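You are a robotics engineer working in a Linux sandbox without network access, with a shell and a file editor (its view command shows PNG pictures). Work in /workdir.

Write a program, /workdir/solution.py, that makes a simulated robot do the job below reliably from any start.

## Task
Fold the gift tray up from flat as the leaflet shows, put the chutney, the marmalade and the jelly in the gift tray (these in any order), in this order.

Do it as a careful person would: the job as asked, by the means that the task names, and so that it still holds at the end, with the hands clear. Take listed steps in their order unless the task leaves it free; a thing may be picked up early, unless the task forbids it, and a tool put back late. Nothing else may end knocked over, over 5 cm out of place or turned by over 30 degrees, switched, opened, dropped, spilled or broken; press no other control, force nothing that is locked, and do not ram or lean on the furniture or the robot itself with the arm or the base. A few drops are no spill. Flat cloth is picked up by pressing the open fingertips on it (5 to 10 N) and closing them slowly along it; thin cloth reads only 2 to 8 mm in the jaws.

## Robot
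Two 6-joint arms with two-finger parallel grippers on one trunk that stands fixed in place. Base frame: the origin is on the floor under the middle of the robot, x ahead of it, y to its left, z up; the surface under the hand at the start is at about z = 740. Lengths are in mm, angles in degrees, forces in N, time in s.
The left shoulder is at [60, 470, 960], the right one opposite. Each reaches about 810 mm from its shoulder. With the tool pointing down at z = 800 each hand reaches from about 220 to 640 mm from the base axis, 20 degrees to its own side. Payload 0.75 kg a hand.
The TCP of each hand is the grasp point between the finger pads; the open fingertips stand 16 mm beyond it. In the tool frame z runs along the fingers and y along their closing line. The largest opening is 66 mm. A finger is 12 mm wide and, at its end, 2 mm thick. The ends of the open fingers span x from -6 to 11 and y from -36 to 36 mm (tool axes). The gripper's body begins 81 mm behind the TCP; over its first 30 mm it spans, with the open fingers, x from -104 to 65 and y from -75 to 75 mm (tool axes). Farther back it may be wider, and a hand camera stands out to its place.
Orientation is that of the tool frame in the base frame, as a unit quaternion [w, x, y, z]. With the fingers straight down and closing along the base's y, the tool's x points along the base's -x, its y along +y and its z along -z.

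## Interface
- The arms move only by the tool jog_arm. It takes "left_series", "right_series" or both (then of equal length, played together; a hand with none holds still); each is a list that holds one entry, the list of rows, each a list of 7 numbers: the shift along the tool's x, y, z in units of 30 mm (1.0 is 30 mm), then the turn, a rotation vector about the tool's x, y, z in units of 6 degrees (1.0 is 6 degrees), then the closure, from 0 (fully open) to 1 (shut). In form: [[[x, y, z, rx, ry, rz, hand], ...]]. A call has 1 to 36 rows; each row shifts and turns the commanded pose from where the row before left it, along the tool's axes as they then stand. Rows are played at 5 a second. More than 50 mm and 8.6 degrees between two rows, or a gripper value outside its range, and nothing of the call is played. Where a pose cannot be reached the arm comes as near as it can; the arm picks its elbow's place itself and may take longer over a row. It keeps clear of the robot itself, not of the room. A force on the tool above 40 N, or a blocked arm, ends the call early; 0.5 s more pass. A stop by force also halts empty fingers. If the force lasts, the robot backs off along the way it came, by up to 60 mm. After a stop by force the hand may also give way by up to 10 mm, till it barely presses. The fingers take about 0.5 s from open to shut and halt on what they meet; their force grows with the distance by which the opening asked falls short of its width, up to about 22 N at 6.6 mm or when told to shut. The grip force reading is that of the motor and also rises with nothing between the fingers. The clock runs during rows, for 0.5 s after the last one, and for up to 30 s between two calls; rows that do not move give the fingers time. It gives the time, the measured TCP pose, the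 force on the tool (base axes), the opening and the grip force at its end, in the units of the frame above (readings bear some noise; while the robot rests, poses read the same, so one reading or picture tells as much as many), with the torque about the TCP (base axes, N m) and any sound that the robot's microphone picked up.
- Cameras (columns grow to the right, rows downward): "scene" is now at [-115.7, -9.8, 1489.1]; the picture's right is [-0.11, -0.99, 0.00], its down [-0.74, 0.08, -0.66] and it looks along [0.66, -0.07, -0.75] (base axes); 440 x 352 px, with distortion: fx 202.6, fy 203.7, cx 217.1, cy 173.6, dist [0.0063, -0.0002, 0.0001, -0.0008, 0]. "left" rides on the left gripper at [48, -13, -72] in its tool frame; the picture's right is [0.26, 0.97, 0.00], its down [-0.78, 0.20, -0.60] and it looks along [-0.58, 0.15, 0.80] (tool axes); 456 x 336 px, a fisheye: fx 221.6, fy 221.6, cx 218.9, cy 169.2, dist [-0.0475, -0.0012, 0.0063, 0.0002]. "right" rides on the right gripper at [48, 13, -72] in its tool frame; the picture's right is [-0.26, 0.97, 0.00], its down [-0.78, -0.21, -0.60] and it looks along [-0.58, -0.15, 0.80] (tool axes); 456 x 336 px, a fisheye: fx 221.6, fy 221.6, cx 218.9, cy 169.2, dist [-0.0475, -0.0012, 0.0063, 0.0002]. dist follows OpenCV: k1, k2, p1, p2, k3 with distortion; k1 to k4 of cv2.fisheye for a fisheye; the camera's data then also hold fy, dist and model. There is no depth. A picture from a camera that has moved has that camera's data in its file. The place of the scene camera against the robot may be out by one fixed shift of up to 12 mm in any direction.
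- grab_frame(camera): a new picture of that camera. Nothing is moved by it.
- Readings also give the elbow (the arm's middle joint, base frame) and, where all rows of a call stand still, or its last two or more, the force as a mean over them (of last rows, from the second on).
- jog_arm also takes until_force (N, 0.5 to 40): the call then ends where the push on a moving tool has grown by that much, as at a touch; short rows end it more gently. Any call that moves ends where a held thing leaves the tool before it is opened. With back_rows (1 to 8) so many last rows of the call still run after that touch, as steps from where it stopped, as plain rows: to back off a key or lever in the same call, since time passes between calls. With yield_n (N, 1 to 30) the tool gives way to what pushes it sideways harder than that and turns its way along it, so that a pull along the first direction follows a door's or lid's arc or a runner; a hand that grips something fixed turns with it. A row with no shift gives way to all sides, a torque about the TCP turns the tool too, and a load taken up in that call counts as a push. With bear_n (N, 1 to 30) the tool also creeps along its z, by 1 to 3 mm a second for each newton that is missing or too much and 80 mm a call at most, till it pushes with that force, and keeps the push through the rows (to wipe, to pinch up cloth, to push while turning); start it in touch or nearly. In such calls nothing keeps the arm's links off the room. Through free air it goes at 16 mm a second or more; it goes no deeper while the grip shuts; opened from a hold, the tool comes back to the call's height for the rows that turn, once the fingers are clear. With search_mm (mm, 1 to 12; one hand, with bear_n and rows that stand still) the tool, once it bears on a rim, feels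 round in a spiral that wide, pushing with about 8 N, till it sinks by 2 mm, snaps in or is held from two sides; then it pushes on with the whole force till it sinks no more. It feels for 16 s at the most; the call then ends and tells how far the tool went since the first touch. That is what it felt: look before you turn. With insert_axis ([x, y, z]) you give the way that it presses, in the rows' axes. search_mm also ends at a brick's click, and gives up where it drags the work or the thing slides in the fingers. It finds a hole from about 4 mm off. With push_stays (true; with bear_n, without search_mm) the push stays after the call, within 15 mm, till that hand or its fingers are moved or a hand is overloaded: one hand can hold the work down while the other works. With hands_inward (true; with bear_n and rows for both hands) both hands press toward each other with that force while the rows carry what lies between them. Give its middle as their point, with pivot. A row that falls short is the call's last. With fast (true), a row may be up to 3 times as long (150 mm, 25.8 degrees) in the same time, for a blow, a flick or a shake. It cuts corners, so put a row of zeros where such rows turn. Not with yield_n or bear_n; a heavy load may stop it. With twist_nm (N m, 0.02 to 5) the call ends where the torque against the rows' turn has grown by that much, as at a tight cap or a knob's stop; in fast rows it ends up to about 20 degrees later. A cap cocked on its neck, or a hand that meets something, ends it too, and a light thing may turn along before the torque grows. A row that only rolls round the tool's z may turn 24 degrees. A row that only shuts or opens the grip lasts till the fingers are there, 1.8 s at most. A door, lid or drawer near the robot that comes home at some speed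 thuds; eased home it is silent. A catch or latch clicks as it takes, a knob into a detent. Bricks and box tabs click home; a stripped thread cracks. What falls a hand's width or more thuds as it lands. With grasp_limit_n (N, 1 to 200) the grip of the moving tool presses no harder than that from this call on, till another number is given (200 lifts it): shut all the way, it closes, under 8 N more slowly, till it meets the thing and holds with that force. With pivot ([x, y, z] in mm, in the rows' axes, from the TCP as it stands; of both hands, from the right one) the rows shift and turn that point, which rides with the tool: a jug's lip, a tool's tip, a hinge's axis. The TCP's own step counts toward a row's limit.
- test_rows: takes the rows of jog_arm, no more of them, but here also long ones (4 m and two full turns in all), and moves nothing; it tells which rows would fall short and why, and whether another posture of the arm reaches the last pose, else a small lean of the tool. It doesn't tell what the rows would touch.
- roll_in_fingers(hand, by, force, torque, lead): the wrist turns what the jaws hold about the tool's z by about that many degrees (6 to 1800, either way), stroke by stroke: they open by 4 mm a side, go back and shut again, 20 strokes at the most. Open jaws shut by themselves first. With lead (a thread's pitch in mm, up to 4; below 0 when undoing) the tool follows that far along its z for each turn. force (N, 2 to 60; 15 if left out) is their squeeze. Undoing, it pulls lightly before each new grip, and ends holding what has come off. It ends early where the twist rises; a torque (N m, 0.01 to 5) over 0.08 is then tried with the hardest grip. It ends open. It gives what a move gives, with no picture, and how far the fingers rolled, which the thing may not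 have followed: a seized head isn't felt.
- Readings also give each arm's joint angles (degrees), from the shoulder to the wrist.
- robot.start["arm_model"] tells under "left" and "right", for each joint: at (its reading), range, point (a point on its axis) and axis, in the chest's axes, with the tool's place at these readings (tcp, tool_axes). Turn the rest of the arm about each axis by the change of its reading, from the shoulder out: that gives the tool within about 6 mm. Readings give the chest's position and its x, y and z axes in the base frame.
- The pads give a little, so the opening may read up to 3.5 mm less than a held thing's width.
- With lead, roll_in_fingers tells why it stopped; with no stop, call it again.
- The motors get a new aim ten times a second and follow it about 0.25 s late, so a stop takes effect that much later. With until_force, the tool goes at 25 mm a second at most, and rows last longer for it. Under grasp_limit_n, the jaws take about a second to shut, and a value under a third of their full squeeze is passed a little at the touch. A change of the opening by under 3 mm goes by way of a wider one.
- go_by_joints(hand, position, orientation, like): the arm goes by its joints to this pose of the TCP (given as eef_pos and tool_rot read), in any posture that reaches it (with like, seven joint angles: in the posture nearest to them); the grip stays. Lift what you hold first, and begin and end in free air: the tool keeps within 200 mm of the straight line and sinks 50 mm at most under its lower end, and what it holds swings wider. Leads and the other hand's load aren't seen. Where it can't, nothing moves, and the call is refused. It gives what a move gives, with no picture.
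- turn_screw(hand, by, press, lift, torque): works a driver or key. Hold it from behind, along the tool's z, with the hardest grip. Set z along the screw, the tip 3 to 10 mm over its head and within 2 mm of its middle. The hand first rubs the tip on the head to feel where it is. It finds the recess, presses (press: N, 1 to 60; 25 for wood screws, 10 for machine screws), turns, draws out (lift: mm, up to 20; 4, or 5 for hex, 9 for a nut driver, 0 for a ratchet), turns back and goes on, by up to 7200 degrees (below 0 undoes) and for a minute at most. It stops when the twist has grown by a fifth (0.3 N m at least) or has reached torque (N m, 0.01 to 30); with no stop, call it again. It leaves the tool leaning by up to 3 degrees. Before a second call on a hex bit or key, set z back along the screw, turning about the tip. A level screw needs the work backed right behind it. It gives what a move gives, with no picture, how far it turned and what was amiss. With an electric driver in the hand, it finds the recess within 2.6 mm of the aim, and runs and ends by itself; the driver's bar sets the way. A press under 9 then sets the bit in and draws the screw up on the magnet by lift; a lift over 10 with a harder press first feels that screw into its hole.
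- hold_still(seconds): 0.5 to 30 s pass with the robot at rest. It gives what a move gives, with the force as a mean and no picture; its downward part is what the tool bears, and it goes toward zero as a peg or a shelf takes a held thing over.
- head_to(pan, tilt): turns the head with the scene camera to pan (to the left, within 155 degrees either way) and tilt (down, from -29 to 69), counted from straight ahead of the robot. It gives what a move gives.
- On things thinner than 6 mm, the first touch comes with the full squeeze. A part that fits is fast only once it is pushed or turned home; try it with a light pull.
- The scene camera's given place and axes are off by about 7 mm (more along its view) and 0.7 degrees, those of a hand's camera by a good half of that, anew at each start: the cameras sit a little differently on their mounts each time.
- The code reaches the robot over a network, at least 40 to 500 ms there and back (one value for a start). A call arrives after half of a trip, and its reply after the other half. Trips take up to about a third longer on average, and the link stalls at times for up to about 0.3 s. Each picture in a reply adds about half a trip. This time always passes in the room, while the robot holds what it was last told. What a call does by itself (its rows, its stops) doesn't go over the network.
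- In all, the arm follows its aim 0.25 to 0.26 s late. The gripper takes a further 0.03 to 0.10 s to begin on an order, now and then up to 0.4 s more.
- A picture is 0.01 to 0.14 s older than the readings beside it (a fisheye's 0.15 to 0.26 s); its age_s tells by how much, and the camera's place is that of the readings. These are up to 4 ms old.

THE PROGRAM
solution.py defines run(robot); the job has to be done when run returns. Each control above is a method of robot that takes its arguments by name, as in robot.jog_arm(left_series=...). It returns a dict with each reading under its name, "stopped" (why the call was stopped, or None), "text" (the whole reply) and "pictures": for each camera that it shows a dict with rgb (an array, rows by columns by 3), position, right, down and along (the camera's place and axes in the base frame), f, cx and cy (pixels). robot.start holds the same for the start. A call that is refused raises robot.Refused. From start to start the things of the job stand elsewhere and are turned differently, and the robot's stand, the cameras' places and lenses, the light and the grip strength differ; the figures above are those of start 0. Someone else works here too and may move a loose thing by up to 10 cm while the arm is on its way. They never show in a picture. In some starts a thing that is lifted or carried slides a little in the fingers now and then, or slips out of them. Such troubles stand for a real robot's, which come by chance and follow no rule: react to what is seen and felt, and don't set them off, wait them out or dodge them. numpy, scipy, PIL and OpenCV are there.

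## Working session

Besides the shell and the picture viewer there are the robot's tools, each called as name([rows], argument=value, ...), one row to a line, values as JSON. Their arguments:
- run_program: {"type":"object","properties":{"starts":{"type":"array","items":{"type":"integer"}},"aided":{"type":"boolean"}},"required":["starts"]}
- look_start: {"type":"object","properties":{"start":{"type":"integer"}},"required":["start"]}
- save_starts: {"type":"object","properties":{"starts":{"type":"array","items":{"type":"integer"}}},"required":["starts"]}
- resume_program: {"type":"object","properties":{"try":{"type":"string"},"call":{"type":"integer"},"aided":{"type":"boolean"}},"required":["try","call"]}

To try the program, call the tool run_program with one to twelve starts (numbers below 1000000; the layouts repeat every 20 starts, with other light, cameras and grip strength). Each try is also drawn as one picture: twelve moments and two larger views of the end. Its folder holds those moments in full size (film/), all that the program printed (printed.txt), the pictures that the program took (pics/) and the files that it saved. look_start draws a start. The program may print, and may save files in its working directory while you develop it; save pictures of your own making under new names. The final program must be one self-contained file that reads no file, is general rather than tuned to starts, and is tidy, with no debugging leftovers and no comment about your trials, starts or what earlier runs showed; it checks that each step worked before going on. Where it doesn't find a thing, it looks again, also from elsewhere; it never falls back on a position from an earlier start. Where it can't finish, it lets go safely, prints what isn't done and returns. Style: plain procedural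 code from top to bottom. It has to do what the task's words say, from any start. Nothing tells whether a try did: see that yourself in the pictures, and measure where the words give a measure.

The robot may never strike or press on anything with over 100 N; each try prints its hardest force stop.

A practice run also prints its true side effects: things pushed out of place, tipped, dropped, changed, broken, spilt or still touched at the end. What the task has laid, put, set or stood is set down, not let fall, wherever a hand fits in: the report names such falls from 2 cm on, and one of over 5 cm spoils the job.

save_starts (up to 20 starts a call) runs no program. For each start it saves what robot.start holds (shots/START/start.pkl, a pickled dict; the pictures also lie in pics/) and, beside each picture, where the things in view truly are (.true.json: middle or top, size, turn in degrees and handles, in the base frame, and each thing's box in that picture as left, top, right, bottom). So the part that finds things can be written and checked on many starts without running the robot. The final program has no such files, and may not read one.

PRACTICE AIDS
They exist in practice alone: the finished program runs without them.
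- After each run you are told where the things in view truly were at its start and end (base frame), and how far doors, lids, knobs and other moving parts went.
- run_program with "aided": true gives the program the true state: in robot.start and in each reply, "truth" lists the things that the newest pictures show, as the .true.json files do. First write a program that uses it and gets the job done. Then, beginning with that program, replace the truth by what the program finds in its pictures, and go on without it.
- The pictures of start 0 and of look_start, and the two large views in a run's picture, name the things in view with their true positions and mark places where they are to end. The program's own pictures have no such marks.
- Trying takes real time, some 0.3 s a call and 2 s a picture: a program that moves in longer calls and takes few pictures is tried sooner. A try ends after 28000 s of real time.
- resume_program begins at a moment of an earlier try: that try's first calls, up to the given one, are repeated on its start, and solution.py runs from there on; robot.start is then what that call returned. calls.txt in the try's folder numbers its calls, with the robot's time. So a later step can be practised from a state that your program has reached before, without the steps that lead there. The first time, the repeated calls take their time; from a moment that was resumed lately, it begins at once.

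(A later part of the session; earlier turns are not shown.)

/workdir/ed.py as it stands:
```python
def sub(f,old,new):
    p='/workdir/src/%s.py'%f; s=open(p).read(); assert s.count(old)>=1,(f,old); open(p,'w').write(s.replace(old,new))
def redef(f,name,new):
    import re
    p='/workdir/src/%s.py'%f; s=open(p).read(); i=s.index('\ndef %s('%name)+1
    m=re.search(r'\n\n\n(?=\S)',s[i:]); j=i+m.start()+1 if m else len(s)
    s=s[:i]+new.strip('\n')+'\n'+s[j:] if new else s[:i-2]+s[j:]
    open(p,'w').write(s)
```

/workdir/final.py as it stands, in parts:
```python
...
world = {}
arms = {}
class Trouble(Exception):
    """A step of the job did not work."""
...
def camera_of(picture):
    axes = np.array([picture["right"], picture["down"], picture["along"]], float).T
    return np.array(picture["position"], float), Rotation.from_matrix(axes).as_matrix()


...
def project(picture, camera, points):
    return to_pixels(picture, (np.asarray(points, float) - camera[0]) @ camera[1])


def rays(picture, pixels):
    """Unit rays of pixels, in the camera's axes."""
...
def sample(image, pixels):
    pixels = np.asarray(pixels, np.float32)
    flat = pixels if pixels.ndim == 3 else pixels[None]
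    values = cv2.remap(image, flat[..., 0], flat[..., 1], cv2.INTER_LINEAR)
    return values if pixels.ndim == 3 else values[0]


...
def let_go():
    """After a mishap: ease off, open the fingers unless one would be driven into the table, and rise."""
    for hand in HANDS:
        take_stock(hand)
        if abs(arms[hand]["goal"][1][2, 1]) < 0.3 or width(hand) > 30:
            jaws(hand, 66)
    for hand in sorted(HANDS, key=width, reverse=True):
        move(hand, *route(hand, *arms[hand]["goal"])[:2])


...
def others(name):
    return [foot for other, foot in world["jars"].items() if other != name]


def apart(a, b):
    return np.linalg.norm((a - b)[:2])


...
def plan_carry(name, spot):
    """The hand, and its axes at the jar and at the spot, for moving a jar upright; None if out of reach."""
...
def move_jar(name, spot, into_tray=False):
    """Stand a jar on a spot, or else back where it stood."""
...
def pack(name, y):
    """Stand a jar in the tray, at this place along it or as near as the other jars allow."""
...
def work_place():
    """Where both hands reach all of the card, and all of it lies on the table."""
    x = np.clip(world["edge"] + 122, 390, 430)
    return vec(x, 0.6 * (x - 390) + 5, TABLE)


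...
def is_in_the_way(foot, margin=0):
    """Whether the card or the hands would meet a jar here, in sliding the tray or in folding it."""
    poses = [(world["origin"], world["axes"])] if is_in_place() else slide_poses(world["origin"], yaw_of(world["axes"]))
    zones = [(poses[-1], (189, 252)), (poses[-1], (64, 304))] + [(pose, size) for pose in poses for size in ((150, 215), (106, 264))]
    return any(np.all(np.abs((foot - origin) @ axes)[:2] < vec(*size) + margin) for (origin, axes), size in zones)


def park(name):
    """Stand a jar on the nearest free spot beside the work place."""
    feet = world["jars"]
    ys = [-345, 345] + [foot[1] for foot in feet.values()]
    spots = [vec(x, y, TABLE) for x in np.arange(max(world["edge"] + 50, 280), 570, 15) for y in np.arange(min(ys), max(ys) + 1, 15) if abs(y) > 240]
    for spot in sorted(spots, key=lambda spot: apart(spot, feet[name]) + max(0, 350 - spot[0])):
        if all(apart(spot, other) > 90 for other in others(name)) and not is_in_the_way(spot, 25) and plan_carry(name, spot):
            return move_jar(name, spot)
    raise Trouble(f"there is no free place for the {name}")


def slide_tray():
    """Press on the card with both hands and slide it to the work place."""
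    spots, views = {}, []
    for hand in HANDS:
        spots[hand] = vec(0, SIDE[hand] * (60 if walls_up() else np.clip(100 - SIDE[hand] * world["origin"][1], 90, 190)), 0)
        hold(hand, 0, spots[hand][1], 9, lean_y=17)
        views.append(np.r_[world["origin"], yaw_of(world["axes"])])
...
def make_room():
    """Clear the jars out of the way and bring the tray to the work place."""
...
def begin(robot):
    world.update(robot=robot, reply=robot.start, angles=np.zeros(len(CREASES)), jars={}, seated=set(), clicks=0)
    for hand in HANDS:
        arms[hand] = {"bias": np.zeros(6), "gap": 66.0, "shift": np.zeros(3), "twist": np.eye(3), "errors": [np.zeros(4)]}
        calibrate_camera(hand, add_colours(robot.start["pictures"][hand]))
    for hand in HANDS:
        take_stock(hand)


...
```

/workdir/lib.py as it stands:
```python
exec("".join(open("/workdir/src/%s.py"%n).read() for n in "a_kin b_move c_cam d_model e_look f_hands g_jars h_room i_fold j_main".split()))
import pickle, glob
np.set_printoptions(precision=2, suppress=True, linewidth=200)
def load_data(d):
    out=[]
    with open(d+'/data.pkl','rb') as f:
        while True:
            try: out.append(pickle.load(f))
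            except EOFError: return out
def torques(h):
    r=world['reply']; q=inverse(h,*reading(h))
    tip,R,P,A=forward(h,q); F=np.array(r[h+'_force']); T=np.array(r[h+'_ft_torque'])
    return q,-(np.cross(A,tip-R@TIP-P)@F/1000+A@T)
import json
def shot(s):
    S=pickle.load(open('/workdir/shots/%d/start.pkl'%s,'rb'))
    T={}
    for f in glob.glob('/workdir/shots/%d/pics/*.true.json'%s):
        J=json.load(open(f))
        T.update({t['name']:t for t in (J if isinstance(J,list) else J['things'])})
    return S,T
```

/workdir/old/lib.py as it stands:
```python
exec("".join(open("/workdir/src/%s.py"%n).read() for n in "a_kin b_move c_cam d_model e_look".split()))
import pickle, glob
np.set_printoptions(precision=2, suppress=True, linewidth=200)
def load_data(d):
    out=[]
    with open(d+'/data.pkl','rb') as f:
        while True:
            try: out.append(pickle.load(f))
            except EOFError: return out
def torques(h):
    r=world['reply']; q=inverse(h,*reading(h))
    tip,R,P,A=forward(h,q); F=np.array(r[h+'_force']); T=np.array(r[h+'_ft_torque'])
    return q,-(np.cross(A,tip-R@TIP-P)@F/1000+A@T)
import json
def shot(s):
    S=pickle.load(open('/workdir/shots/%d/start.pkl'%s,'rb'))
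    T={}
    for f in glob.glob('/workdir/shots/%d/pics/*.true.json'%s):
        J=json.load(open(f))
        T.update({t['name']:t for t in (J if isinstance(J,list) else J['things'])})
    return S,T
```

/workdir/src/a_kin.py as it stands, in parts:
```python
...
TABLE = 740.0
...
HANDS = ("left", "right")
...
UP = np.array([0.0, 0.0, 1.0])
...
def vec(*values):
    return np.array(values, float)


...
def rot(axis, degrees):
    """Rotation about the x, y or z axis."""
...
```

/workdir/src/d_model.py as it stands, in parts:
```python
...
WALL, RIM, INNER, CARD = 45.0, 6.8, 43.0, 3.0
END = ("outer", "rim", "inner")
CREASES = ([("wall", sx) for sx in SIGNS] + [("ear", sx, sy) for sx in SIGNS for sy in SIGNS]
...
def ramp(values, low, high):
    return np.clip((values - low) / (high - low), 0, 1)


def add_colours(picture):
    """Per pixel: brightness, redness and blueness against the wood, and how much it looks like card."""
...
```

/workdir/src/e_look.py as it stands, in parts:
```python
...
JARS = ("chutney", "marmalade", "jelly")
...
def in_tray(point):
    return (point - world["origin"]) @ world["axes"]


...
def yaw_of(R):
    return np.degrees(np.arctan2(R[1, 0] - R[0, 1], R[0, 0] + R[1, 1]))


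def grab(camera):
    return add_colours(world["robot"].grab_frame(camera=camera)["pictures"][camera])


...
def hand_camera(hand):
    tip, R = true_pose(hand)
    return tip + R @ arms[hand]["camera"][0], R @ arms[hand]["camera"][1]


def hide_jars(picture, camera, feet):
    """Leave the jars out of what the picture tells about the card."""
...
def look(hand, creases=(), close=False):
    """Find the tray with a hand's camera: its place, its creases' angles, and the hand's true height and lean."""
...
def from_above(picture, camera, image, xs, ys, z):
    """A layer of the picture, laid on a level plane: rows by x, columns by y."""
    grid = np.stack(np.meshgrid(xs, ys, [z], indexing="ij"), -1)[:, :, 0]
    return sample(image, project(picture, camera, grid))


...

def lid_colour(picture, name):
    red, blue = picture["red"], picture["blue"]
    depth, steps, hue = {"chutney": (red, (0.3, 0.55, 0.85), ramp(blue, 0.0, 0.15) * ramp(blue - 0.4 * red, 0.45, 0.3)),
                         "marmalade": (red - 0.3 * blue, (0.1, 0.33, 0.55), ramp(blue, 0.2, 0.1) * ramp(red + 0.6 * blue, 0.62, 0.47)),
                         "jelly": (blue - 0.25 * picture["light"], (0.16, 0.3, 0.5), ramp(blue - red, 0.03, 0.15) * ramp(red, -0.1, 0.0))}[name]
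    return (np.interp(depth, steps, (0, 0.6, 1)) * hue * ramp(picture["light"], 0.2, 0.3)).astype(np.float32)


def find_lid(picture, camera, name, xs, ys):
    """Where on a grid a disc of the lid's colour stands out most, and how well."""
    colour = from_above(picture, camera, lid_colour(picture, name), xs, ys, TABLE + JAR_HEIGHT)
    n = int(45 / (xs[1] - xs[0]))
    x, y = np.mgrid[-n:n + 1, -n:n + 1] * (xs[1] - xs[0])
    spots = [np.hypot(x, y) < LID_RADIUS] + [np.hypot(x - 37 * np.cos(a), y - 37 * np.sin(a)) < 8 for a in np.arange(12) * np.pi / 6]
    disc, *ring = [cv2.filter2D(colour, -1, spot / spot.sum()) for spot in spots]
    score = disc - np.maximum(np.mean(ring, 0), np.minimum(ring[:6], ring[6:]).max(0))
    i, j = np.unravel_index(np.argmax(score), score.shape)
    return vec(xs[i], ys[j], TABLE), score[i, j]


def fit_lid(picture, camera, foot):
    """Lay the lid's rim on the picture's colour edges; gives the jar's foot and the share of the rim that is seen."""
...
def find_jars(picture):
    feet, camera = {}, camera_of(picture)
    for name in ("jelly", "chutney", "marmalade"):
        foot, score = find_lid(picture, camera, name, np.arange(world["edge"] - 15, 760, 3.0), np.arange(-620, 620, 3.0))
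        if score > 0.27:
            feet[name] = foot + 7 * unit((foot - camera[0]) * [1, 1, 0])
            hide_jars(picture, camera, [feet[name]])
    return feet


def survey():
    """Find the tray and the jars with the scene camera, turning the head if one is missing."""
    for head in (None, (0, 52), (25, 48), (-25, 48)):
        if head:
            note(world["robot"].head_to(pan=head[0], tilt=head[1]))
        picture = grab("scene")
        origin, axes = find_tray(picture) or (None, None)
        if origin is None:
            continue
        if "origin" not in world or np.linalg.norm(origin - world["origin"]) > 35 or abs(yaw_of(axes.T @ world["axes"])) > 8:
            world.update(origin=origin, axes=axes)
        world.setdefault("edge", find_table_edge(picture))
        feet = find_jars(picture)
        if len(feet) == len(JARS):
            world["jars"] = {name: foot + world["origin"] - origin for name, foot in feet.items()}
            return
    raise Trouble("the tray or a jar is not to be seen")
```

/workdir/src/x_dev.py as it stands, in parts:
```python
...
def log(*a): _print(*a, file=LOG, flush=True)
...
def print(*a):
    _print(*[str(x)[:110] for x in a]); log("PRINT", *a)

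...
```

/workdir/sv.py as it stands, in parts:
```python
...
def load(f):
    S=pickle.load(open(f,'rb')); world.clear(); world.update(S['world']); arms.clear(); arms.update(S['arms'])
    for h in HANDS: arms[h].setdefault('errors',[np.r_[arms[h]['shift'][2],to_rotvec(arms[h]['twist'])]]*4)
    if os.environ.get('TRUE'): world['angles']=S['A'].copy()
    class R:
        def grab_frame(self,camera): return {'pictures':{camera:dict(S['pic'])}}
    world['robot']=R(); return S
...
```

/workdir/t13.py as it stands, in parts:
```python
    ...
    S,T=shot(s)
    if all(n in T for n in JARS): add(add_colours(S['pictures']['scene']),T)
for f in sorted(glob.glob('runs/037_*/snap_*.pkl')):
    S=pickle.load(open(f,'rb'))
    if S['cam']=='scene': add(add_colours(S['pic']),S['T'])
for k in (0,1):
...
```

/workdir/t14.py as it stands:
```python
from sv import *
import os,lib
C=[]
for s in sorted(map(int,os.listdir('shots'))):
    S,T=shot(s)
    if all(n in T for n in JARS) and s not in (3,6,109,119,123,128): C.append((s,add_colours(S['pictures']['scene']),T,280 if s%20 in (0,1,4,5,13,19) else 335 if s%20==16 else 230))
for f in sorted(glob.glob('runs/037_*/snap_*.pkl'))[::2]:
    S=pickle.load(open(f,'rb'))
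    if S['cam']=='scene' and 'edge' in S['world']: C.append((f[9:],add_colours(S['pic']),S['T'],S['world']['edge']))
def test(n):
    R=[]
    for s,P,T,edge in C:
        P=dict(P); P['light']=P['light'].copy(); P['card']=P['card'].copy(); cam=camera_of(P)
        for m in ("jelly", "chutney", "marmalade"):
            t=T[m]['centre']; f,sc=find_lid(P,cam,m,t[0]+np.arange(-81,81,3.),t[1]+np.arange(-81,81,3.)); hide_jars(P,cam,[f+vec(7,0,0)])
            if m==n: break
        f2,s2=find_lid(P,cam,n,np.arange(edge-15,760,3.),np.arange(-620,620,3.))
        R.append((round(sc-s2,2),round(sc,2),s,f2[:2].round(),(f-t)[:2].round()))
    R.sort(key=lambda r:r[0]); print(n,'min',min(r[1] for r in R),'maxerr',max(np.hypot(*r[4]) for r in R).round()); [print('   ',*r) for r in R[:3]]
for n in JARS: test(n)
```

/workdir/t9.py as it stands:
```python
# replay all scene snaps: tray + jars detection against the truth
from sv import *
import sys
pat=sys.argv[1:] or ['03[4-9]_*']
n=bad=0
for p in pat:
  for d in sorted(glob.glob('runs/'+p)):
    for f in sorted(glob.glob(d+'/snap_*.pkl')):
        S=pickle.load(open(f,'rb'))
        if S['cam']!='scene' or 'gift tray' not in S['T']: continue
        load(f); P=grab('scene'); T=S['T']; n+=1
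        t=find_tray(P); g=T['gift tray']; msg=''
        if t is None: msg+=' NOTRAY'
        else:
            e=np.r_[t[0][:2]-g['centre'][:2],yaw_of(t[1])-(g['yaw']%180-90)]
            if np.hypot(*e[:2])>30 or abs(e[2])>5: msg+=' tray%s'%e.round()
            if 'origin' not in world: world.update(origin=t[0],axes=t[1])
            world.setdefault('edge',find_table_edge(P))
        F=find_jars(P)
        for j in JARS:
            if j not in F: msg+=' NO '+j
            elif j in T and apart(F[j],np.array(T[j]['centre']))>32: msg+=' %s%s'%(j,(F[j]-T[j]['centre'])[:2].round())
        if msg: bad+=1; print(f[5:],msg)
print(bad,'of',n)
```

View /workdir/v/a.png

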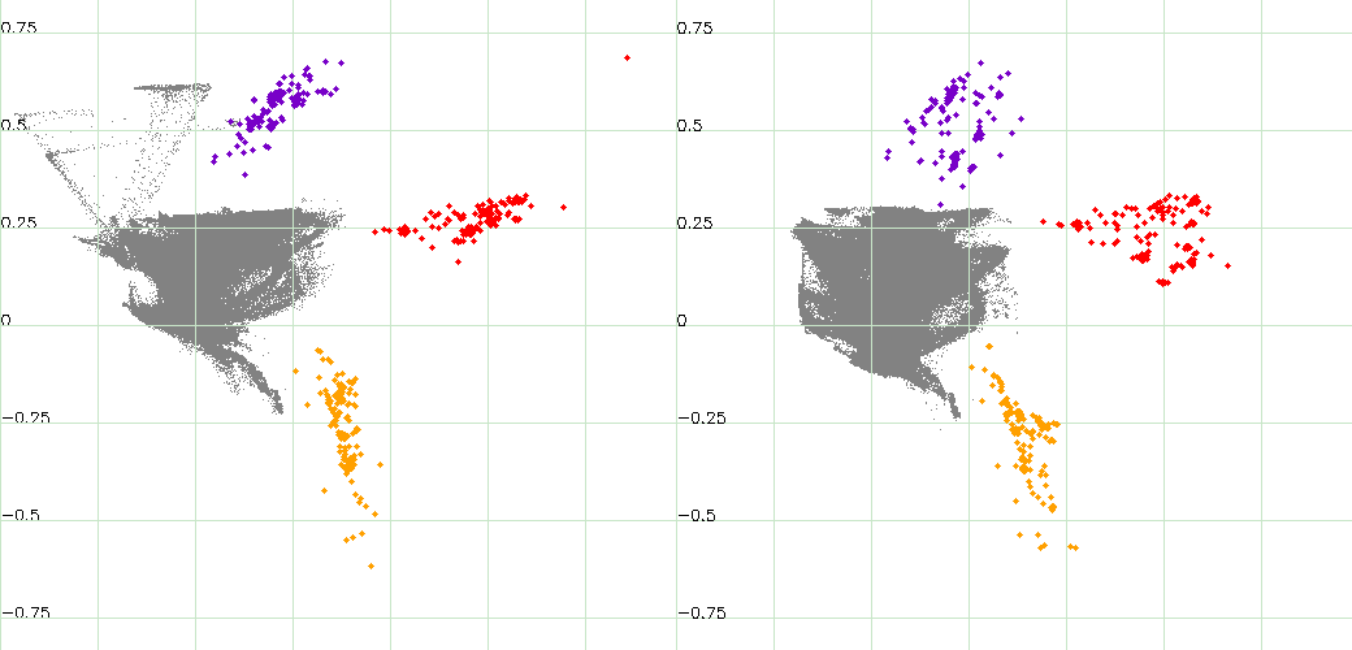

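```bash
cd /workdir && cat > e.py <<'E'
from lib import *
import os
R={c:[] for c in ('scene','left','right')}
for s in sorted(map(int,os.listdir('shots'))):
    S,T=shot(s)
    for c in R:
        P=S['pictures'][c]; cam=camera_of(P)
        px=project(P,cam,np.mgrid[320:680:6,-400:400:6,740:741].reshape(3,-1).T); h,w=P['rgb'].shape[:2]
        px=px[(px[:,0]>0)&(px[:,0]<w-1)&(px[:,1]>0)&(px[:,1]<h-1)]
        I=cv2.GaussianBlur(P['rgb'].astype('f4'),(0,0),.8)+3
        r,g,b=sample(I,px).T; ok=(r>0.6*np.percentile(I[...,0],88))&(g<250); bl=np.log(b/g)[ok]
        R[c].append([s,ok.sum(),*np.percentile(bl,[20,35,50,93]),np.median(np.log(r/g)[ok])])
for c in R:
    A=np.array(R[c]); print(c,'n min',A[:,1].min()); A=A[np.argsort(A[:,3])]; print(A[[0,1,30,-4,-3,-2,-1]])
E
python3 e.py
```

```text
scene n min 3982.0
[[ 119.   7394.     -0.34   -0.33   -0.32   -0.06    0.23]
 [   1.   7406.     -0.33   -0.32   -0.31   -0.05    0.2 ]
 [   2.   7340.     -0.26   -0.25   -0.25    0.01    0.22]
 [ 127.   7614.     -0.2    -0.2    -0.19    0.08    0.15]
 [ 123.   6715.     -0.18   -0.17   -0.16    0.06    0.08]
 [ 117.   5097.     -0.18   -0.17   -0.15    0.11    0.12]
 [ 106.   7590.     -0.16   -0.16   -0.15    0.1     0.09]]
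left n min 1832.0
[[   1.   5313.     -0.34   -0.34   -0.33   -0.06    0.24]
 [  17.   4806.     -0.34   -0.33   -0.31   -0.07    0.11]
 [ 122.   5454.     -0.26   -0.25   -0.24    0.02    0.22]
 [ 123.   5694.     -0.21   -0.2    -0.18    0.05    0.14]
 [ 127.   5465.     -0.2    -0.19   -0.18    0.09    0.16]
 [ 106.   5163.     -0.19   -0.18   -0.18    0.08    0.11]
 [ 107.   5490.     -0.14   -0.13   -0.12    0.14   -0.02]]
right n min 1269.0
[[ 119.   5856.     -0.35   -0.34   -0.32   -0.06    0.24]
 [   6.   6109.     -0.33   -0.32   -0.32   -0.04    0.25]
 [ 138.   4963.     -0.26   -0.25   -0.24    0.      0.16]
 [ 123.   1269.     -0.21   -0.19   -0.14    0.05    0.06]
 [ 114.   4370.     -0.22   -0.19   -0.11    0.06    0.18]
 [  14.   3413.     -0.2    -0.18   -0.13    0.07    0.18]
 [ 106.   5272.     -0.18   -0.16   -0.15    0.1     0.13]]
```

```bash
cd /workdir && cat > e.py <<'E'
from lib import *
import os
R=[]
for s in sorted(map(int,os.listdir('shots'))):
    S,T=shot(s)
    for k,c in enumerate(('scene','left','right')):
        P=S['pictures'][c]; cam=camera_of(P)
        px=project(P,cam,np.mgrid[320:680:4,-400:400:4,740:741].reshape(3,-1).T); h,w=P['rgb'].shape[:2]
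        px=px[(px[:,0]>0)&(px[:,0]<w-1)&(px[:,1]>0)&(px[:,1]<h-1)]
        I=cv2.GaussianBlur(P['rgb'].astype('f4'),(0,0),.8)+3
        r,g,b=sample(I,px).T; ok=(r>0.6*np.percentile(I[...,0],88))&(g<250); bl=np.log(b/g); rd=np.log(r/g)
        wb=np.percentile(bl[ok],25); wood=ok&(abs(bl-wb)<.05); card=ok&(abs(bl-wb-.27)<.05); un=r<252
        R.append([s,k,wb,np.median(rd[wood]),(wood&un).sum()/wood.sum(),np.median(np.r_[rd[wood&un],0]),np.median(np.r_[rd[card],0]),np.median(np.r_[rd[card&un],0])])
A=np.array(R); A=A[np.argsort(A[:,3])]; print(A[:14]); print(A[-3:])
ims=[]
for s,c in ((107,'left'),(106,'left'),(123,'right')):
    P=add_colours(shot(s)[0]['pictures'][c]); ims.append(np.vstack([P['rgb'][...,::-1],cv2.cvtColor((P['pink']*255).astype('u1'),cv2.COLOR_GRAY2BGR)]))
cv2.imwrite('v/a.png',np.hstack(ims))
E
python3 e.py
```

```text
[[107.     1.    -0.13  -0.02   1.    -0.02   0.08   0.08]
 [123.     2.    -0.21   0.06   0.21   0.14   0.06   0.1 ]
 [123.     0.    -0.18   0.06   0.17   0.15   0.1    0.78]
 [108.     0.    -0.3    0.08   0.15   0.13   0.08   0.23]
 [106.     0.    -0.16   0.08   0.73   0.09   0.16   0.21]
 [121.     1.    -0.26   0.1    0.14   0.14   0.09   0.09]
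 [106.     1.    -0.19   0.1    0.98   0.1    0.21   0.22]
 [ 17.     2.    -0.3    0.1    0.2    0.15   0.07   0.11]
 [117.     0.    -0.17   0.11   1.     0.11   0.23   0.23]
 [ 17.     1.    -0.33   0.11   0.09   0.24   0.11   0.11]
 [130.     1.    -0.24   0.12   0.18   0.18   0.1    0.16]
 [106.     2.    -0.17   0.12   1.     0.12   0.22   0.23]
 [  8.     2.    -0.27   0.12   0.29   0.2    0.08   0.13]
 [130.     2.    -0.29   0.12   0.22   0.21   0.16   0.21]]
[[120.     1.    -0.32   0.26   1.     0.26   0.37   0.37]
 [  0.     2.    -0.29   0.26   1.     0.26   0.38   0.38]
 [ 11.     0.    -0.29   0.26   1.     0.26   0.37   0.37]]
```

View /workdir/v/a.png

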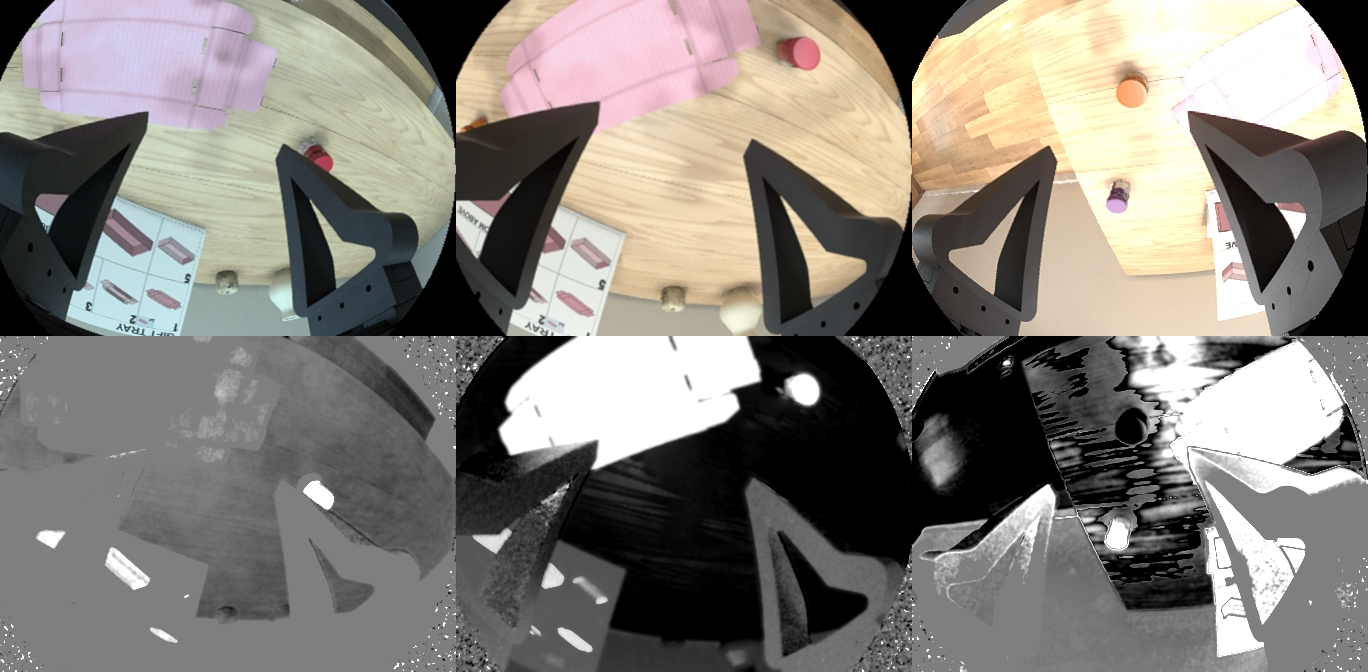

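```bash
cd /workdir && cat > t15.py <<'E'
from sv import *
import lib,os
if not os.path.exists('jarsnaps.pkl') or os.environ.get('NEW'):
    L=[]
    for f in sorted(glob.glob('runs/0*/snap_*.pkl')):
        S=pickle.load(open(f,'rb'))
        if S['cam']!='scene' and isinstance(S.get('args'),str) and S['args'] in S['T']: L.append(f)
    pickle.dump(L,open('jarsnaps.pkl','wb'))
R=[];tiles=[]
for f in pickle.load(open('jarsnaps.pkl','rb')):
    S=load(f); h,n=S['cam'],S['args']; P=grab(h); cam=hand_camera(h); near=world['jars'][n]
    xs,ys=near[0] + np.arange(-120, 121, 2.0), near[1] + np.arange(-120, 121, 2.0)
    foot,score=find_lid(P,cam,n,xs,ys); ft,share=fit_lid(P,cam,foot)
    px=project(P,cam,[ft+62*UP+10*rot('z',a)[0] for a in range(0,360,45)]); col=[np.median(sample(P[k].astype('f4'),px)) for k in ('red','blue','light')]
    hide_jars(P,cam,[ft]); s2=find_lid(P,cam,n,xs,ys)[1]
    R.append((round(score-s2,2),round(score,2),round(share,2),f[5:],n,np.array(col),(ft-S['T'][n]['centre'])[:2].round(),(ft-foot).round()))
R.sort(key=lambda r:r[0]); print(len(R)); [print(*r) for r in R[:8]]
R.sort(key=lambda r:r[2]); print(); [print(*r) for r in R[:3]]
E
python3 t15.py
cat > e.py <<'E'
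from ed import *
redef('d_model','add_colours','''
def colour_layers(picture):
    """The picture's channels, its brightness, and where it shows the middle of the table, neither dark nor burnt out."""
    r, g, b = cv2.split(cv2.GaussianBlur(picture["rgb"].astype(np.float32), (0, 0), 0.8) + 3)
    light, (place, axes) = r / np.percentile(r, 88), camera_of(picture)
    sights = (rays(picture, np.indices(r.shape)[::-1].transpose(1, 2, 0)) @ axes.T).reshape(*r.shape, 3)
    ground = place + sights * (TABLE - place[2]) / np.minimum(sights[..., 2:], -0.01)
    return r, g, b, light, (light > 0.6) & (g < 250) & (np.abs(ground[..., 0] - 480) < 200) & (np.abs(ground[..., 1]) < 400)


def measure_cast(picture):
    """How much redder and bluer than it is a camera shows the table's wood."""
    r, g, b, _, plain = colour_layers(picture)
    red, blue = np.log(r / g) - WOOD[0], np.log(b / g) - WOOD[1]
    bluer = np.percentile(np.r_[blue[plain], 0], 20)
    return np.median(np.r_[red[plain & (np.abs(blue - bluer) < 0.05) & (r < 252)], 0]), bluer


def add_colours(picture, cast):
    """Per pixel: brightness, redness and blueness against the wood, and how much it looks like card."""
    r, g, b, light, plain = colour_layers(picture)
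    red, blue = np.log(r / g) - cast[0] * ramp(r, 258, 250), np.log(b / g) - cast[1]
    wood = plain & (blue < -0.17)
    wood_red, wood_blue = (np.median(red[wood]), np.median(blue[wood])) if wood.sum() > 2000 else WOOD
    full = np.clip(np.median(np.r_[blue[plain & (blue > wood_blue + 0.1)] - wood_blue, 0.25]), 0.15, 0.25)
    pink = np.minimum(ramp(blue - wood_blue, 0, full), np.maximum(ramp(b, 222, 250), ramp(g, 256, 250)))
    pink *= 0.5 + 0.5 * np.maximum(ramp(red, 0.1, 0.15), ramp(r, 240, 252))
    glare = (pink > 0.25) & (g > 200) & (red < 0.5 * np.median(np.r_[red[(pink > 0.7) & (light > 0.6)], 0]) - 0.03)
    light[glare & (picture["model"] == "fisheye")] = 0.35
    picture.update(light=light, shade=np.log(g + 17), red=(red - wood_red) / (4 * full), blue=(blue - wood_blue) / (4 * full), pink=pink.astype(np.float32),
                   card=np.float32((2 * ramp(pink, 0.35, 0.75) - 1) * (cv2.erode(light, np.ones((3, 3))) > 0.4)))
    return picture
''')
sub('d_model','END = ("outer"','WOOD = (0.2, -0.27)\nEND = ("outer"')
sub('e_look','''add_colours(world["robot"].grab_frame(camera=camera)["pictures"][camera])''','''add_colours(world["robot"].grab_frame(camera=camera)["pictures"][camera], world["casts"][camera])''')
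sub('j_main','''    for hand in HANDS:
        arms[hand] = {''','''    world["casts"] = {camera: measure_cast(picture) for camera, picture in robot.start["pictures"].items()}
    for hand in HANDS:
        arms[hand] = {''')
sub('j_main','add_colours(robot.start["pictures"][hand])','add_colours(robot.start["pictures"][hand], world["casts"][hand])')
redef('e_look','lid_colour','''
def lid_colour(picture, name):
    red, blue = picture["red"], picture["blue"]
    depth, steps, hue = {"chutney": (red, (0.22, 0.37, 0.55), ramp(blue, 0.0, 0.12) * ramp(blue - 0.4 * red, 0.32, 0.2)),
                         "marmalade": (red - 0.3 * blue, (0.07, 0.2, 0.32), ramp(blue, 0.14, 0.06) * ramp(red + 0.6 * blue, 0.55, 0.42)),
                         "jelly": (blue - 0.25 * picture["light"], (0.12, 0.21, 0.33), ramp(blue - red, 0.03, 0.15) * ramp(red, -0.1, 0.0))}[name]
    return (np.interp(depth, steps, (0, 0.6, 1)) * hue * ramp(picture["light"], 0.2, 0.3)).astype(np.float32)
''')
E
cp -r src src_037; python3 e.py
cat >> lib.py <<'E'
_c={}
def casts(s):
    if s not in _c:
        import os
        _c[s]={c:measure_cast(P) for c,P in shot(s if os.path.exists('/workdir/shots/%d'%s) else s%20)[0]['pictures'].items()}
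    return _c[s]
def col(P): return add_colours(P,measure_cast(P))
E
sed -i "s/    if os.environ.get('TRUE')/    if 'casts' not in world: world['casts']=casts(int(f.split('start')[1].split('\/')[0]))\n&/" sv.py
sed -i "s/add_colours(S\['pictures'\]\['scene'\])/col(S['pictures']['scene'])/; s/add_colours(S\['pic'\])/(load(f) and grab('scene'))/" t2.py t13.py t14.py
python3 t15.py;python3 t14.py; python3 t9.py; python3 t2.py
```

```text
139
0.25 0.37 1.0 037_start14/snap_087.pkl chutney [0.45 0.24 0.81] [4. 2.] [ 4. -2. -1.]
0.35 0.35 1.0 031_start2/snap_012.pkl chutney [0.44 0.25 0.68] [ 1. -0.] [ 1.  0. -1.]
0.35 0.35 1.0 031_start2/snap_015.pkl chutney [0.46 0.25 0.71] [ 2. -1.] [ 2.  0. -1.]
0.37 0.37 1.0 031_start2/snap_009.pkl chutney [0.44 0.25 0.65] [ 2. -0.] [ 2.  0. -1.]
0.38 0.38 1.0 037_start14/snap_008.pkl chutney [0.42 0.26 0.73] [2. 4.] [ 1. -1.  1.]
0.39 0.39 1.0 031_start2/snap_006.pkl chutney [0.46 0.25 0.69] [ 2. -1.] [ 2. -1. -2.]
0.42 0.42 1.0 030_start2/snap_003.pkl chutney [0.45 0.25 0.63] [ 2. -0.] [ 0. -1.  2.]
0.42 0.42 1.0 031_start2/snap_014.pkl chutney [0.48 0.25 0.76] [2. 1.] [ 1. -1.  0.]

0.97 0.98 0.94 037_start4/snap_077.pkl jelly [0.21 0.63 0.45] [-3.  1.] [-2. -3.  4.]
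0.86 0.87 0.96 031_start7/snap_006.pkl marmalade [ 0.44 -0.22  0.58] [-1.  0.] [4. 1. 3.]
0.51 0.51 0.97 036_start11/snap_003.pkl chutney [0.5  0.28 0.74] [-1.  8.] [ 1. -1. -2.]
139
0.17 0.58 1.0 037_start14/snap_087.pkl chutney [0.45 0.24 0.81] [4. 2.] [ 4. -2. -1.]
0.43 0.71 1.0 037_start8/snap_065.pkl marmalade [ 0.58 -0.2   0.81] [ 2. -2.] [ 5.  1. -4.]
0.56 0.91 1.0 037_start8/snap_081.pkl chutney [0.93 0.3  0.68] [-1. -4.] [ 1. -2.  0.]
0.58 0.84 1.0 035_start7/snap_063.pkl chutney [0.62 0.28 0.86] [-1.  1.] [-1.  0.  0.]
0.63 0.63 1.0 037_start14/snap_008.pkl chutney [0.39 0.24 0.73] [2. 4.] [ 1. -1.  1.]
0.63 0.83 0.99 037_start4/snap_087.pkl chutney [0.87 0.31 0.61] [1. 2.] [-1.  1.  4.]
0.64 0.83 0.99 037_start1/snap_072.pkl marmalade [ 0.63 -0.53  0.71] [-0. -1.] [ 3.  1. -2.]
0.64 0.71 1.0 037_start4/snap_005.pkl marmalade [ 0.41 -0.51  0.58] [1. 2.] [ 2. -1. -3.]

0.94 0.98 0.94 037_start4/snap_077.pkl jelly [0.21 0.63 0.45] [-3.  1.] [-2. -3.  4.]
0.91 0.96 0.96 031_start7/snap_006.pkl marmalade [ 0.48 -0.25  0.58] [-1.  0.] [4. 1. 3.]
0.73 0.78 0.97 037_start4/snap_006.pkl marmalade [ 0.4  -0.37  0.59] [1. 2.] [ 2.  0. -1.]
chutney min 0.58 maxerr 24.0
    0.39 0.61 start14/snap_093.pkl [422.  82.] [-24.  -3.]
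    0.5 0.82 start8/snap_069.pkl [415.  94.] [-12.  -6.]
    0.53 0.8 start8/snap_061.pkl [424. -68.] [-12.  -6.]
marmalade min 0.65 maxerr 34.0
    0.37 0.82 start4/snap_083.pkl [ 456. -620.] [ 0. 18.]
    0.41 0.85 start4/snap_011.pkl [ 456. -620.] [-3. 27.]
    0.41 0.85 start4/snap_031.pkl [ 459. -620.] [-3. 27.]
jelly min 0.56 maxerr 30.0
    0.56 0.56 124 [679. 205.] [-12.  12.]
    0.57 0.6 1 [490. 559.] [-6.  3.]
    0.57 0.57 121 [505. 619.] [ 0. 24.]
0 of 129
 3 tray [-6. 10.] 0.1 edge 227 | [-16.  16.] 0.48 (0.00) | [-4. -8.] 0.88 (0.02) | [-7.  8.] 0.84 (0.09)
 6 tray [ -0. -14.] -0.2 edge 227 | [-8.  9.] 0.78 (0.01) | [-5. -7.] 0.88 (0.00) | [-42.  17.] 0.72 (0.13)
119 tray [-8.  6.] 0.0 edge 274 | [-9.  8.] 0.79 (0.01) | [-16.   9.] 0.04 (0.00) | [-8. 13.] 0.86 (0.21)
123 tray [-9. -9.] 0.3 edge 223 | [ 50. 473.] 0.06 (0.01) | [ -7. -10.] 0.86 (0.20) | [-4.  6.] 0.76 (0.31)
128 tray [9. 2.] 0.1 edge 234 | [-7.  2.] 0.80 (0.00) | [-6. -5.] 0.87 (0.02) | [-39.  22.] 0.68 (0.46)
```

```bash
cd /workdir && python3 - <<'E'
from ed import *
sub('d_model',' * ramp(r, 258, 250)','')
sub('e_look','''def find_lid(picture, camera, name, xs, ys):
    """Where on a grid a disc of the lid's colour stands out most, and how well."""''','''def find_lid(picture, camera, name, xs, ys):
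    """Where on a grid a disc of the lid's colour stands out most, its last known place being favoured, and how well."""''')
sub('e_look','''    i, j = np.unravel_index(np.argmax(score), score.shape)
''','''    last = world["jars"].get(name, 0 * UP)
    i, j = np.unravel_index(np.argmax(score + 0.12 * (np.hypot(xs[:, None] - last[0], ys - last[1]) < 50)), score.shape)
''')
sub('e_look','if score > 0.27:','if score > 0.35:')
E
cat t7.py
```

```text
# replay all looks of a run with the current look(), keeping the history
import sys,glob
from sv import *
np.set_printoptions(precision=1,suppress=True,linewidth=200)
NAMES = "N F nr nl fr fl Ro Rr Ri Lo Lr Li".split()
for run in sys.argv[1:]:
    H={h:[np.zeros(4)] for h in HANDS}
    old={int(l.split()[1]):l for l in open('runs/%s/log.txt'%run) if l.startswith('  look')}
    for f in sorted(glob.glob('runs/%s/snap_*.pkl'%run)):
        S=load(f); h=S['cam']; n=int(f[-7:-4])
        if h=='scene' or isinstance(S['args'],str): continue
        arms[h]['errors']=H[h]
        try: F=look(h,*S['args'])
        except Trouble: print(n,'FAIL',old[n][:60]); continue
        H[h]=arms[h]['errors']; g=S['T']['gift tray']
        e=np.r_[world["origin"][:2], yaw_of(world["axes"])]-np.r_[g["centre"][:2], g["yaw"] % 180 - 90]
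        print(re.sub(' +',' ','%d %s %s %d %.2f %s dz%.1f %s %s | %s'%(n,h[0],in_tray(true_pose(h)[0])[:2].round(-1).astype(int),F['good'],F['share'],e.round().astype(int),arms[h]['shift'][2],np.degrees(to_rotvec(arms[h]['twist']))[:2],
          " ".join("%s=%.0f(%.0f)" % (n, a, b) for n, a, b in zip(NAMES, world["angles"], S["A"]) if abs(a-b)>8),' '.join(old[n].split()[3:]).split('tw')[0])))
```

```bash
cd /workdir && cat > t16.py <<'E'
# regression: looks now vs logged
import sys,glob
from sv import *
for run in sys.argv[1:]:
    old={int(l.split()[1]):l.split() for l in open('runs/%s/log.txt'%run) if l.startswith('  look')}; D=[]
    for f in sorted(glob.glob('runs/%s/snap_*.pkl'%run)):
        S=load(f); h=S['cam']; n=int(f[-7:-4])
        if n not in old: continue
        try: F=look(h,*S['args'])
        except Trouble: print(run,n,'FAIL',old[n][:6]); continue
        if old[n][3]=='FAILED': print(run,n,'now ok'); continue
        D.append([F['good']-int(old[n][3]),F['share']-float(old[n][4]),F['share']])
        if D[-1][1]<-.08: print(run,n,F['good'],F['share'],old[n][3:5])
    print(run,np.mean(D,0),np.min(D,0))
E
(python3 t16.py 037_start1 037_start4 & python3 t16.py 037_start8 037_start14; wait)
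```

```text
037_start8 [ 2.25 -0.    0.95] [-4.   -0.03  0.84]
037_start14 [ 1.2  -0.    0.94] [-47.    -0.05   0.81]
037_start1 [-2.16  0.    0.94] [-14.    -0.05   0.82]
037_start4 [1.11 0.   0.93] [-4.   -0.03  0.7 ]
```

```bash
cd /workdir && cat > t17.py <<'E'
# offline park planning on all layouts
import lib
from lib import *
rng=np.random.default_rng(0)
def mv(name,spot,into_tray=False):
    h,R,R2=plan_carry(name,spot); out.append('%s%s>%s%s%d'%(name[0],world['jars'][name][:2].astype(int),spot[:2].astype(int),h[0],np.degrees(np.arccos(-R[2,2])).round())); world['jars'][name]=spot
lib.move_jar=mv
def sl(): world.update(origin=work_place(),axes=np.eye(3)); out.append('slide')
lib.slide_tray=sl; lib.look_round=lambda:0
for s in range(20):
    S,T=shot(s); g=T['gift tray']; out=[]
    world.update(origin=vec(*g['centre'][:2],740),axes=rot('z',g['yaw']%180-90),angles=np.zeros(12),jars={n:vec(*T[n]['centre'][:2],740) for n in JARS},edge=283 if s%20 in (0,1,4,5,13,19) else 335 if s%20==16 else 230)
    head='%d %s %d:'%(s,world['origin'][:2].astype(int),yaw_of(world['axes']))
    try: make_room()
    except Trouble as t: out.append('!!! %s %s'%(t,[f[:2].astype(int).tolist() for f in world['jars'].values()]))
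    print(re.sub(r'\[ ','[',re.sub(' +',' ',' '.join([head]+out))))
E
python3 t17.py
```

```text
0 [491 -93] -5: c[350 295]>[363 343]l0 slide
1 [450 -56] 38: slide
2 [406 103] -19: c[321 324]>[280 345]l0 j[348 -236]>[355 -330]r0 !!! there is no free place for the marmalade [[280, 345], [570, 15], [355, -330]]
3 [407 -40] 26: m[399 -308]>[385 -343]r0 c[294 260]>[295 302]l0 slide
4 [472 -29] -16: m[350 -242]>[363 -315]r0 c[328 214]>[348 345]l0 slide
5 [503 22] 11: j[353 -216]>[363 -315]r0 m[320 33]>[363 345]l0 slide
6 [388 51] 36: c[293 298]>[295 345]l0 m[549 -215]>[550 -285]r15 slide
7 [373 -82] 3: c[445 258]>[490 300]l5 m[546 -201]>[565 -285]r15 slide
8 [487 -44] 7: j[322 -186]>[355 -330]r0 slide
9 [414 -152] 3: c[370 199]>[370 345]l0 slide
10 [427 -18] -31: slide
11 [455 53] 9: c[309 114]>[355 340]l0 slide
12 [406 22] -4: m[474 -204]>[520 -270]r10 j[297 -174]>[295 -270]r0
13 [512 -23] -5: c[324 114]>[498 311]l5 slide
14 [491 -179] 10: m[345 -353]>[295 -353]r0 j[288 -150]>[355 337]l35 c[434 73]>[490 307]l10 slide
15 [392 -14] -17: m[354 -274]>[355 -324]r0 c[304 237]>[355 336]l0 slide
16 [479 -100] 0: !!! there is no free place for the jelly [[476, 433], [663, -235], [519, -344]]
17 [400 -179] 9: m[341 -452]>[295 -452]r0 j[499 -424]>[535 -452]r5 c[277 164]>[295 298]l0 slide
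18 [411 -17] 16: c[375 279]>[490 301]l0 m[282 -239]>[325 -329]r0 slide
19 [422 58] -17: slide
```

```bash
cd /workdir && python3 - <<'E'
from lib import *
S,T=shot(2); print([ (j.get('name'),j['range']) for j in S['arm_model']['left']['joints']] if 'joints' in S['arm_model']['left'] else S['arm_model']['left'])
print([k for k in T if not k.startswith('gift tray ')])
ims=[]
for s in range(20):
    S,T=shot(s); P=S['pictures']['scene']; im=from_above(P,camera_of(P),P['rgb'],np.arange(900,150,-4.),np.arange(620,-620,-4.),740)[...,::-1].copy()
    for x in (300,500,700): cv2.line(im,(0,(900-x)//4),(310,(900-x)//4),(0,150,0),1)
    for y in (-400,0,400): cv2.line(im,((620-y)//4,0),((620-y)//4,200),(0,150,0),1)
    cv2.putText(im,str(s),(2,14),0,.5,(255,0,0),2); ims.append(im)
cv2.imwrite('v/a.png',np.vstack([np.hstack(ims[i:i+5]) for i in range(0,20,5)]))
E
```

```text
{'at': [33.84, 7.08, 0.0, 98.01, 0.07, 76.18, 33.61], 'range': [[-175.0, 175.0], [-104.0, 70.0], [0.0, 0.0], [2.0, 178.0], [-175.0, 175.0], [-105.0, 126.0], [-175.0, 175.0]], 'point': [[60.0, 470.0, -48.0], [60.0, 470.0, 0.0], [60.0, 470.0, 0.0], [139.8, 416.5, 290.4], [300.2, 309.0, 238.3], [380.4, 255.2, 212.2], [378.4, 256.4, 107.5]], 'axis': [[0.0, 0.0, -1.0], [0.5569, 0.8306, 0.0], [0.0, 0.0, 0.0], [0.5569, 0.8306, 0.0], [-0.8019, 0.5377, 0.2604], [0.5566, 0.8308, -0.0012], [0.0192, -0.0115, 0.9998]], 'slides': [False, False, False, False, False, False, False], 'tcp': [376.6, 257.5, 12.6], 'tool_axes': [[-0.9998, 0.0029, 0.0184], [0.0031, 0.9999, 0.0114], [-0.0184, 0.0115, -0.9998]]}
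['gift tray', 'chutney', 'marmalade', 'jelly']
```

View /workdir/v/a.png

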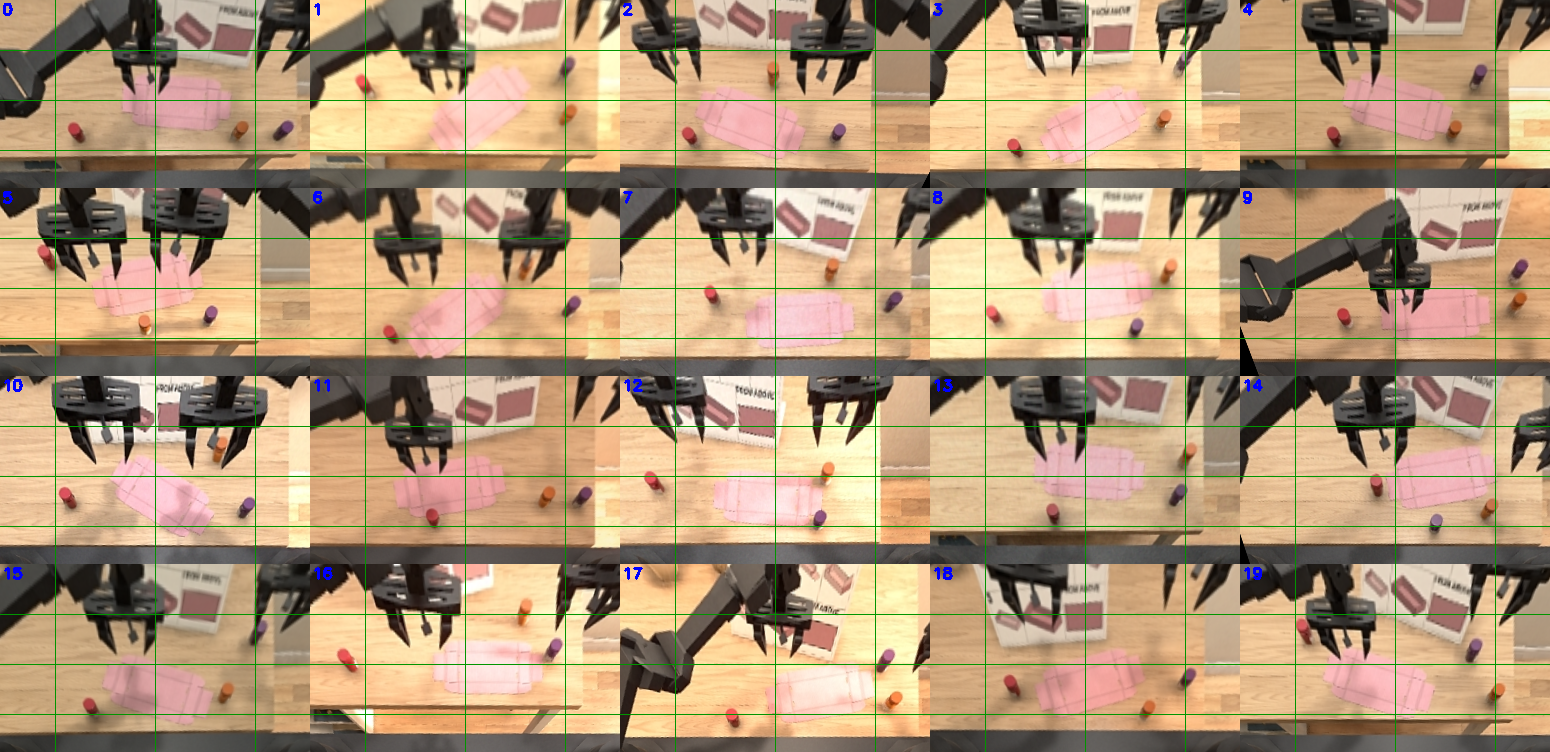

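```bash
cd /workdir && python3 - <<'E'
from ed import *
redef('h_room','park','''
def park(name):
    """Stand a jar on the nearest spot of bare table beside the work place."""
    feet, picture = world["jars"], world["view"]
    xs, ys = np.arange(max(world["edge"] + 50, 280), 760, 15), np.arange(min([-345] + [foot[1] for foot in feet.values()]), 480, 15)
    covered = from_above(picture, camera_of(picture), picture["pink"] * (picture["light"] > 0.5), xs, ys, TABLE).ravel() > 0.25
    grid = np.array([(x, y, TABLE) for x in xs for y in ys])
    aside = np.array([not is_in_the_way(spot, 25) for spot in grid])

    def cost(spot):
        return apart(spot, feet[name]) + max(0, 350 - spot[0]) + 8 * np.sum(np.linalg.norm(grid[covered & aside] - spot, axis=1) < 120)

    for spot in sorted(grid[aside & (grid[:, 0] < 640)], key=cost):
        if all(apart(spot, other) > 90 for other in others(name)) and plan_carry(name, spot):
            return move_jar(name, spot)
    raise Trouble(f"there is no free place for the {name}")
''')
sub('e_look','''            world["jars"] = {name: foot + world["origin"] - origin for name, foot in feet.items()}
''','''            world.update(view=picture, jars={name: foot + world["origin"] - origin for name, foot in feet.items()})
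''')
s=open('t17.py').read()
s=s.replace("    head=","    world['view']=col(S['pictures']['scene']); hide_jars(world['view'],camera_of(world['view']),world['jars'].values()); t0=time.time()\n    head=").replace('import lib\n','import lib,time\n')
s=s.replace("    print(re.sub","""    out.append('(%ds) PACK'%(time.time()-t0)); world.update(angles=np.full(12,90.),seated={1,-1})
    right, middle, left = sorted(JARS, key=lambda name: in_tray(world["jars"][name])[1])
    for name, y in ((middle, 0), (right, -66), (left, 66)):
        try: pack(name,y); out[-1]=out[-1][0]+out[-1].split(']')[-1]
        except Trouble as t: out.append('!!! %s'%t)
    print(re.sub""")
open('t17.py','w').write(s)
E
python3 t17.py
```

```text
0 [491 -93] -5: c[350 295]>[363 343]l0 slide (1s) PACK mr20 jr5 cl0
1 [450 -56] 38: slide (0s) PACK jr15 mr5 cl5
2 [406 103] -19: c[321 324]>[340 390]l0 j[348 -236]>[355 -330]r0 m[570 15]>[610 45]l45 slide (3s) PACK ml45 jr0 cl0
3 [407 -40] 26: m[399 -308]>[385 -343]r0 c[294 260]>[295 302]l0 slide (1s) PACK mr15 jr15 cl0
4 [472 -29] -16: m[350 -242]>[363 -315]r0 c[328 214]>[348 345]l0 slide (1s) PACK mr15 jr10 cl0
5 [503 22] 11: j[353 -216]>[363 -315]r0 m[320 33]>[363 345]l0 slide (2s) PACK ml10 jr5 cl10
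6 [388 51] 36: c[293 298]>[355 360]l0 m[549 -215]>[520 -285]r10 slide (2s) PACK mr15 jr0 cl0
7 [373 -82] 3: c[445 258]>[490 300]l5 m[546 -201]>[520 -315]r10 slide (2s) PACK mr15 jr0 cl10
8 [487 -44] 7: j[322 -186]>[355 -330]r0 slide (1s) PACK mr15 jr0 cl0
9 [414 -152] 3: c[370 199]>[370 345]l0 slide (1s) PACK mr15 jr10 cl0
10 [427 -18] -31: slide (0s) PACK mr15 jr0 cl0
11 [455 53] 9: c[309 114]>[355 340]l0 slide (1s) PACK mr15 jr0 cl0
12 [406 22] -4: m[474 -204]>[520 -270]r10 j[297 -174]>[295 -270]r0 (0s) PACK mr20 jr5 cl0
13 [512 -23] -5: c[324 114]>[363 356]l0 slide (1s) PACK jr15 mr10 cl0
14 [491 -179] 10: m[345 -353]>[295 -353]r0 j[288 -150]>[625 82]l40 c[434 73]>[610 172]l25 slide (5s) PACK jl40 mr0 cl25
15 [392 -14] -17: m[354 -274]>[355 -324]r0 c[304 237]>[355 336]l0 slide (1s) PACK mr10 jr10 cl0
16 [479 -100] 0: j[519 -344]>[610 -345]r10 slide (1s) PACK mr30 jr15 cl5
17 [400 -179] 9: m[341 -452]>[295 -452]r0 j[499 -424]>[535 -452]r5 c[277 164]>[295 298]l0 slide (6s) PACK jr15 mr0 cl0
18 [411 -17] 16: c[375 279]>[370 346]l0 m[282 -239]>[325 -329]r0 slide (1s) PACK mr10 jr0 cl0
19 [422 58] -17: slide (0s) PACK jr15 mr5 cl15
```

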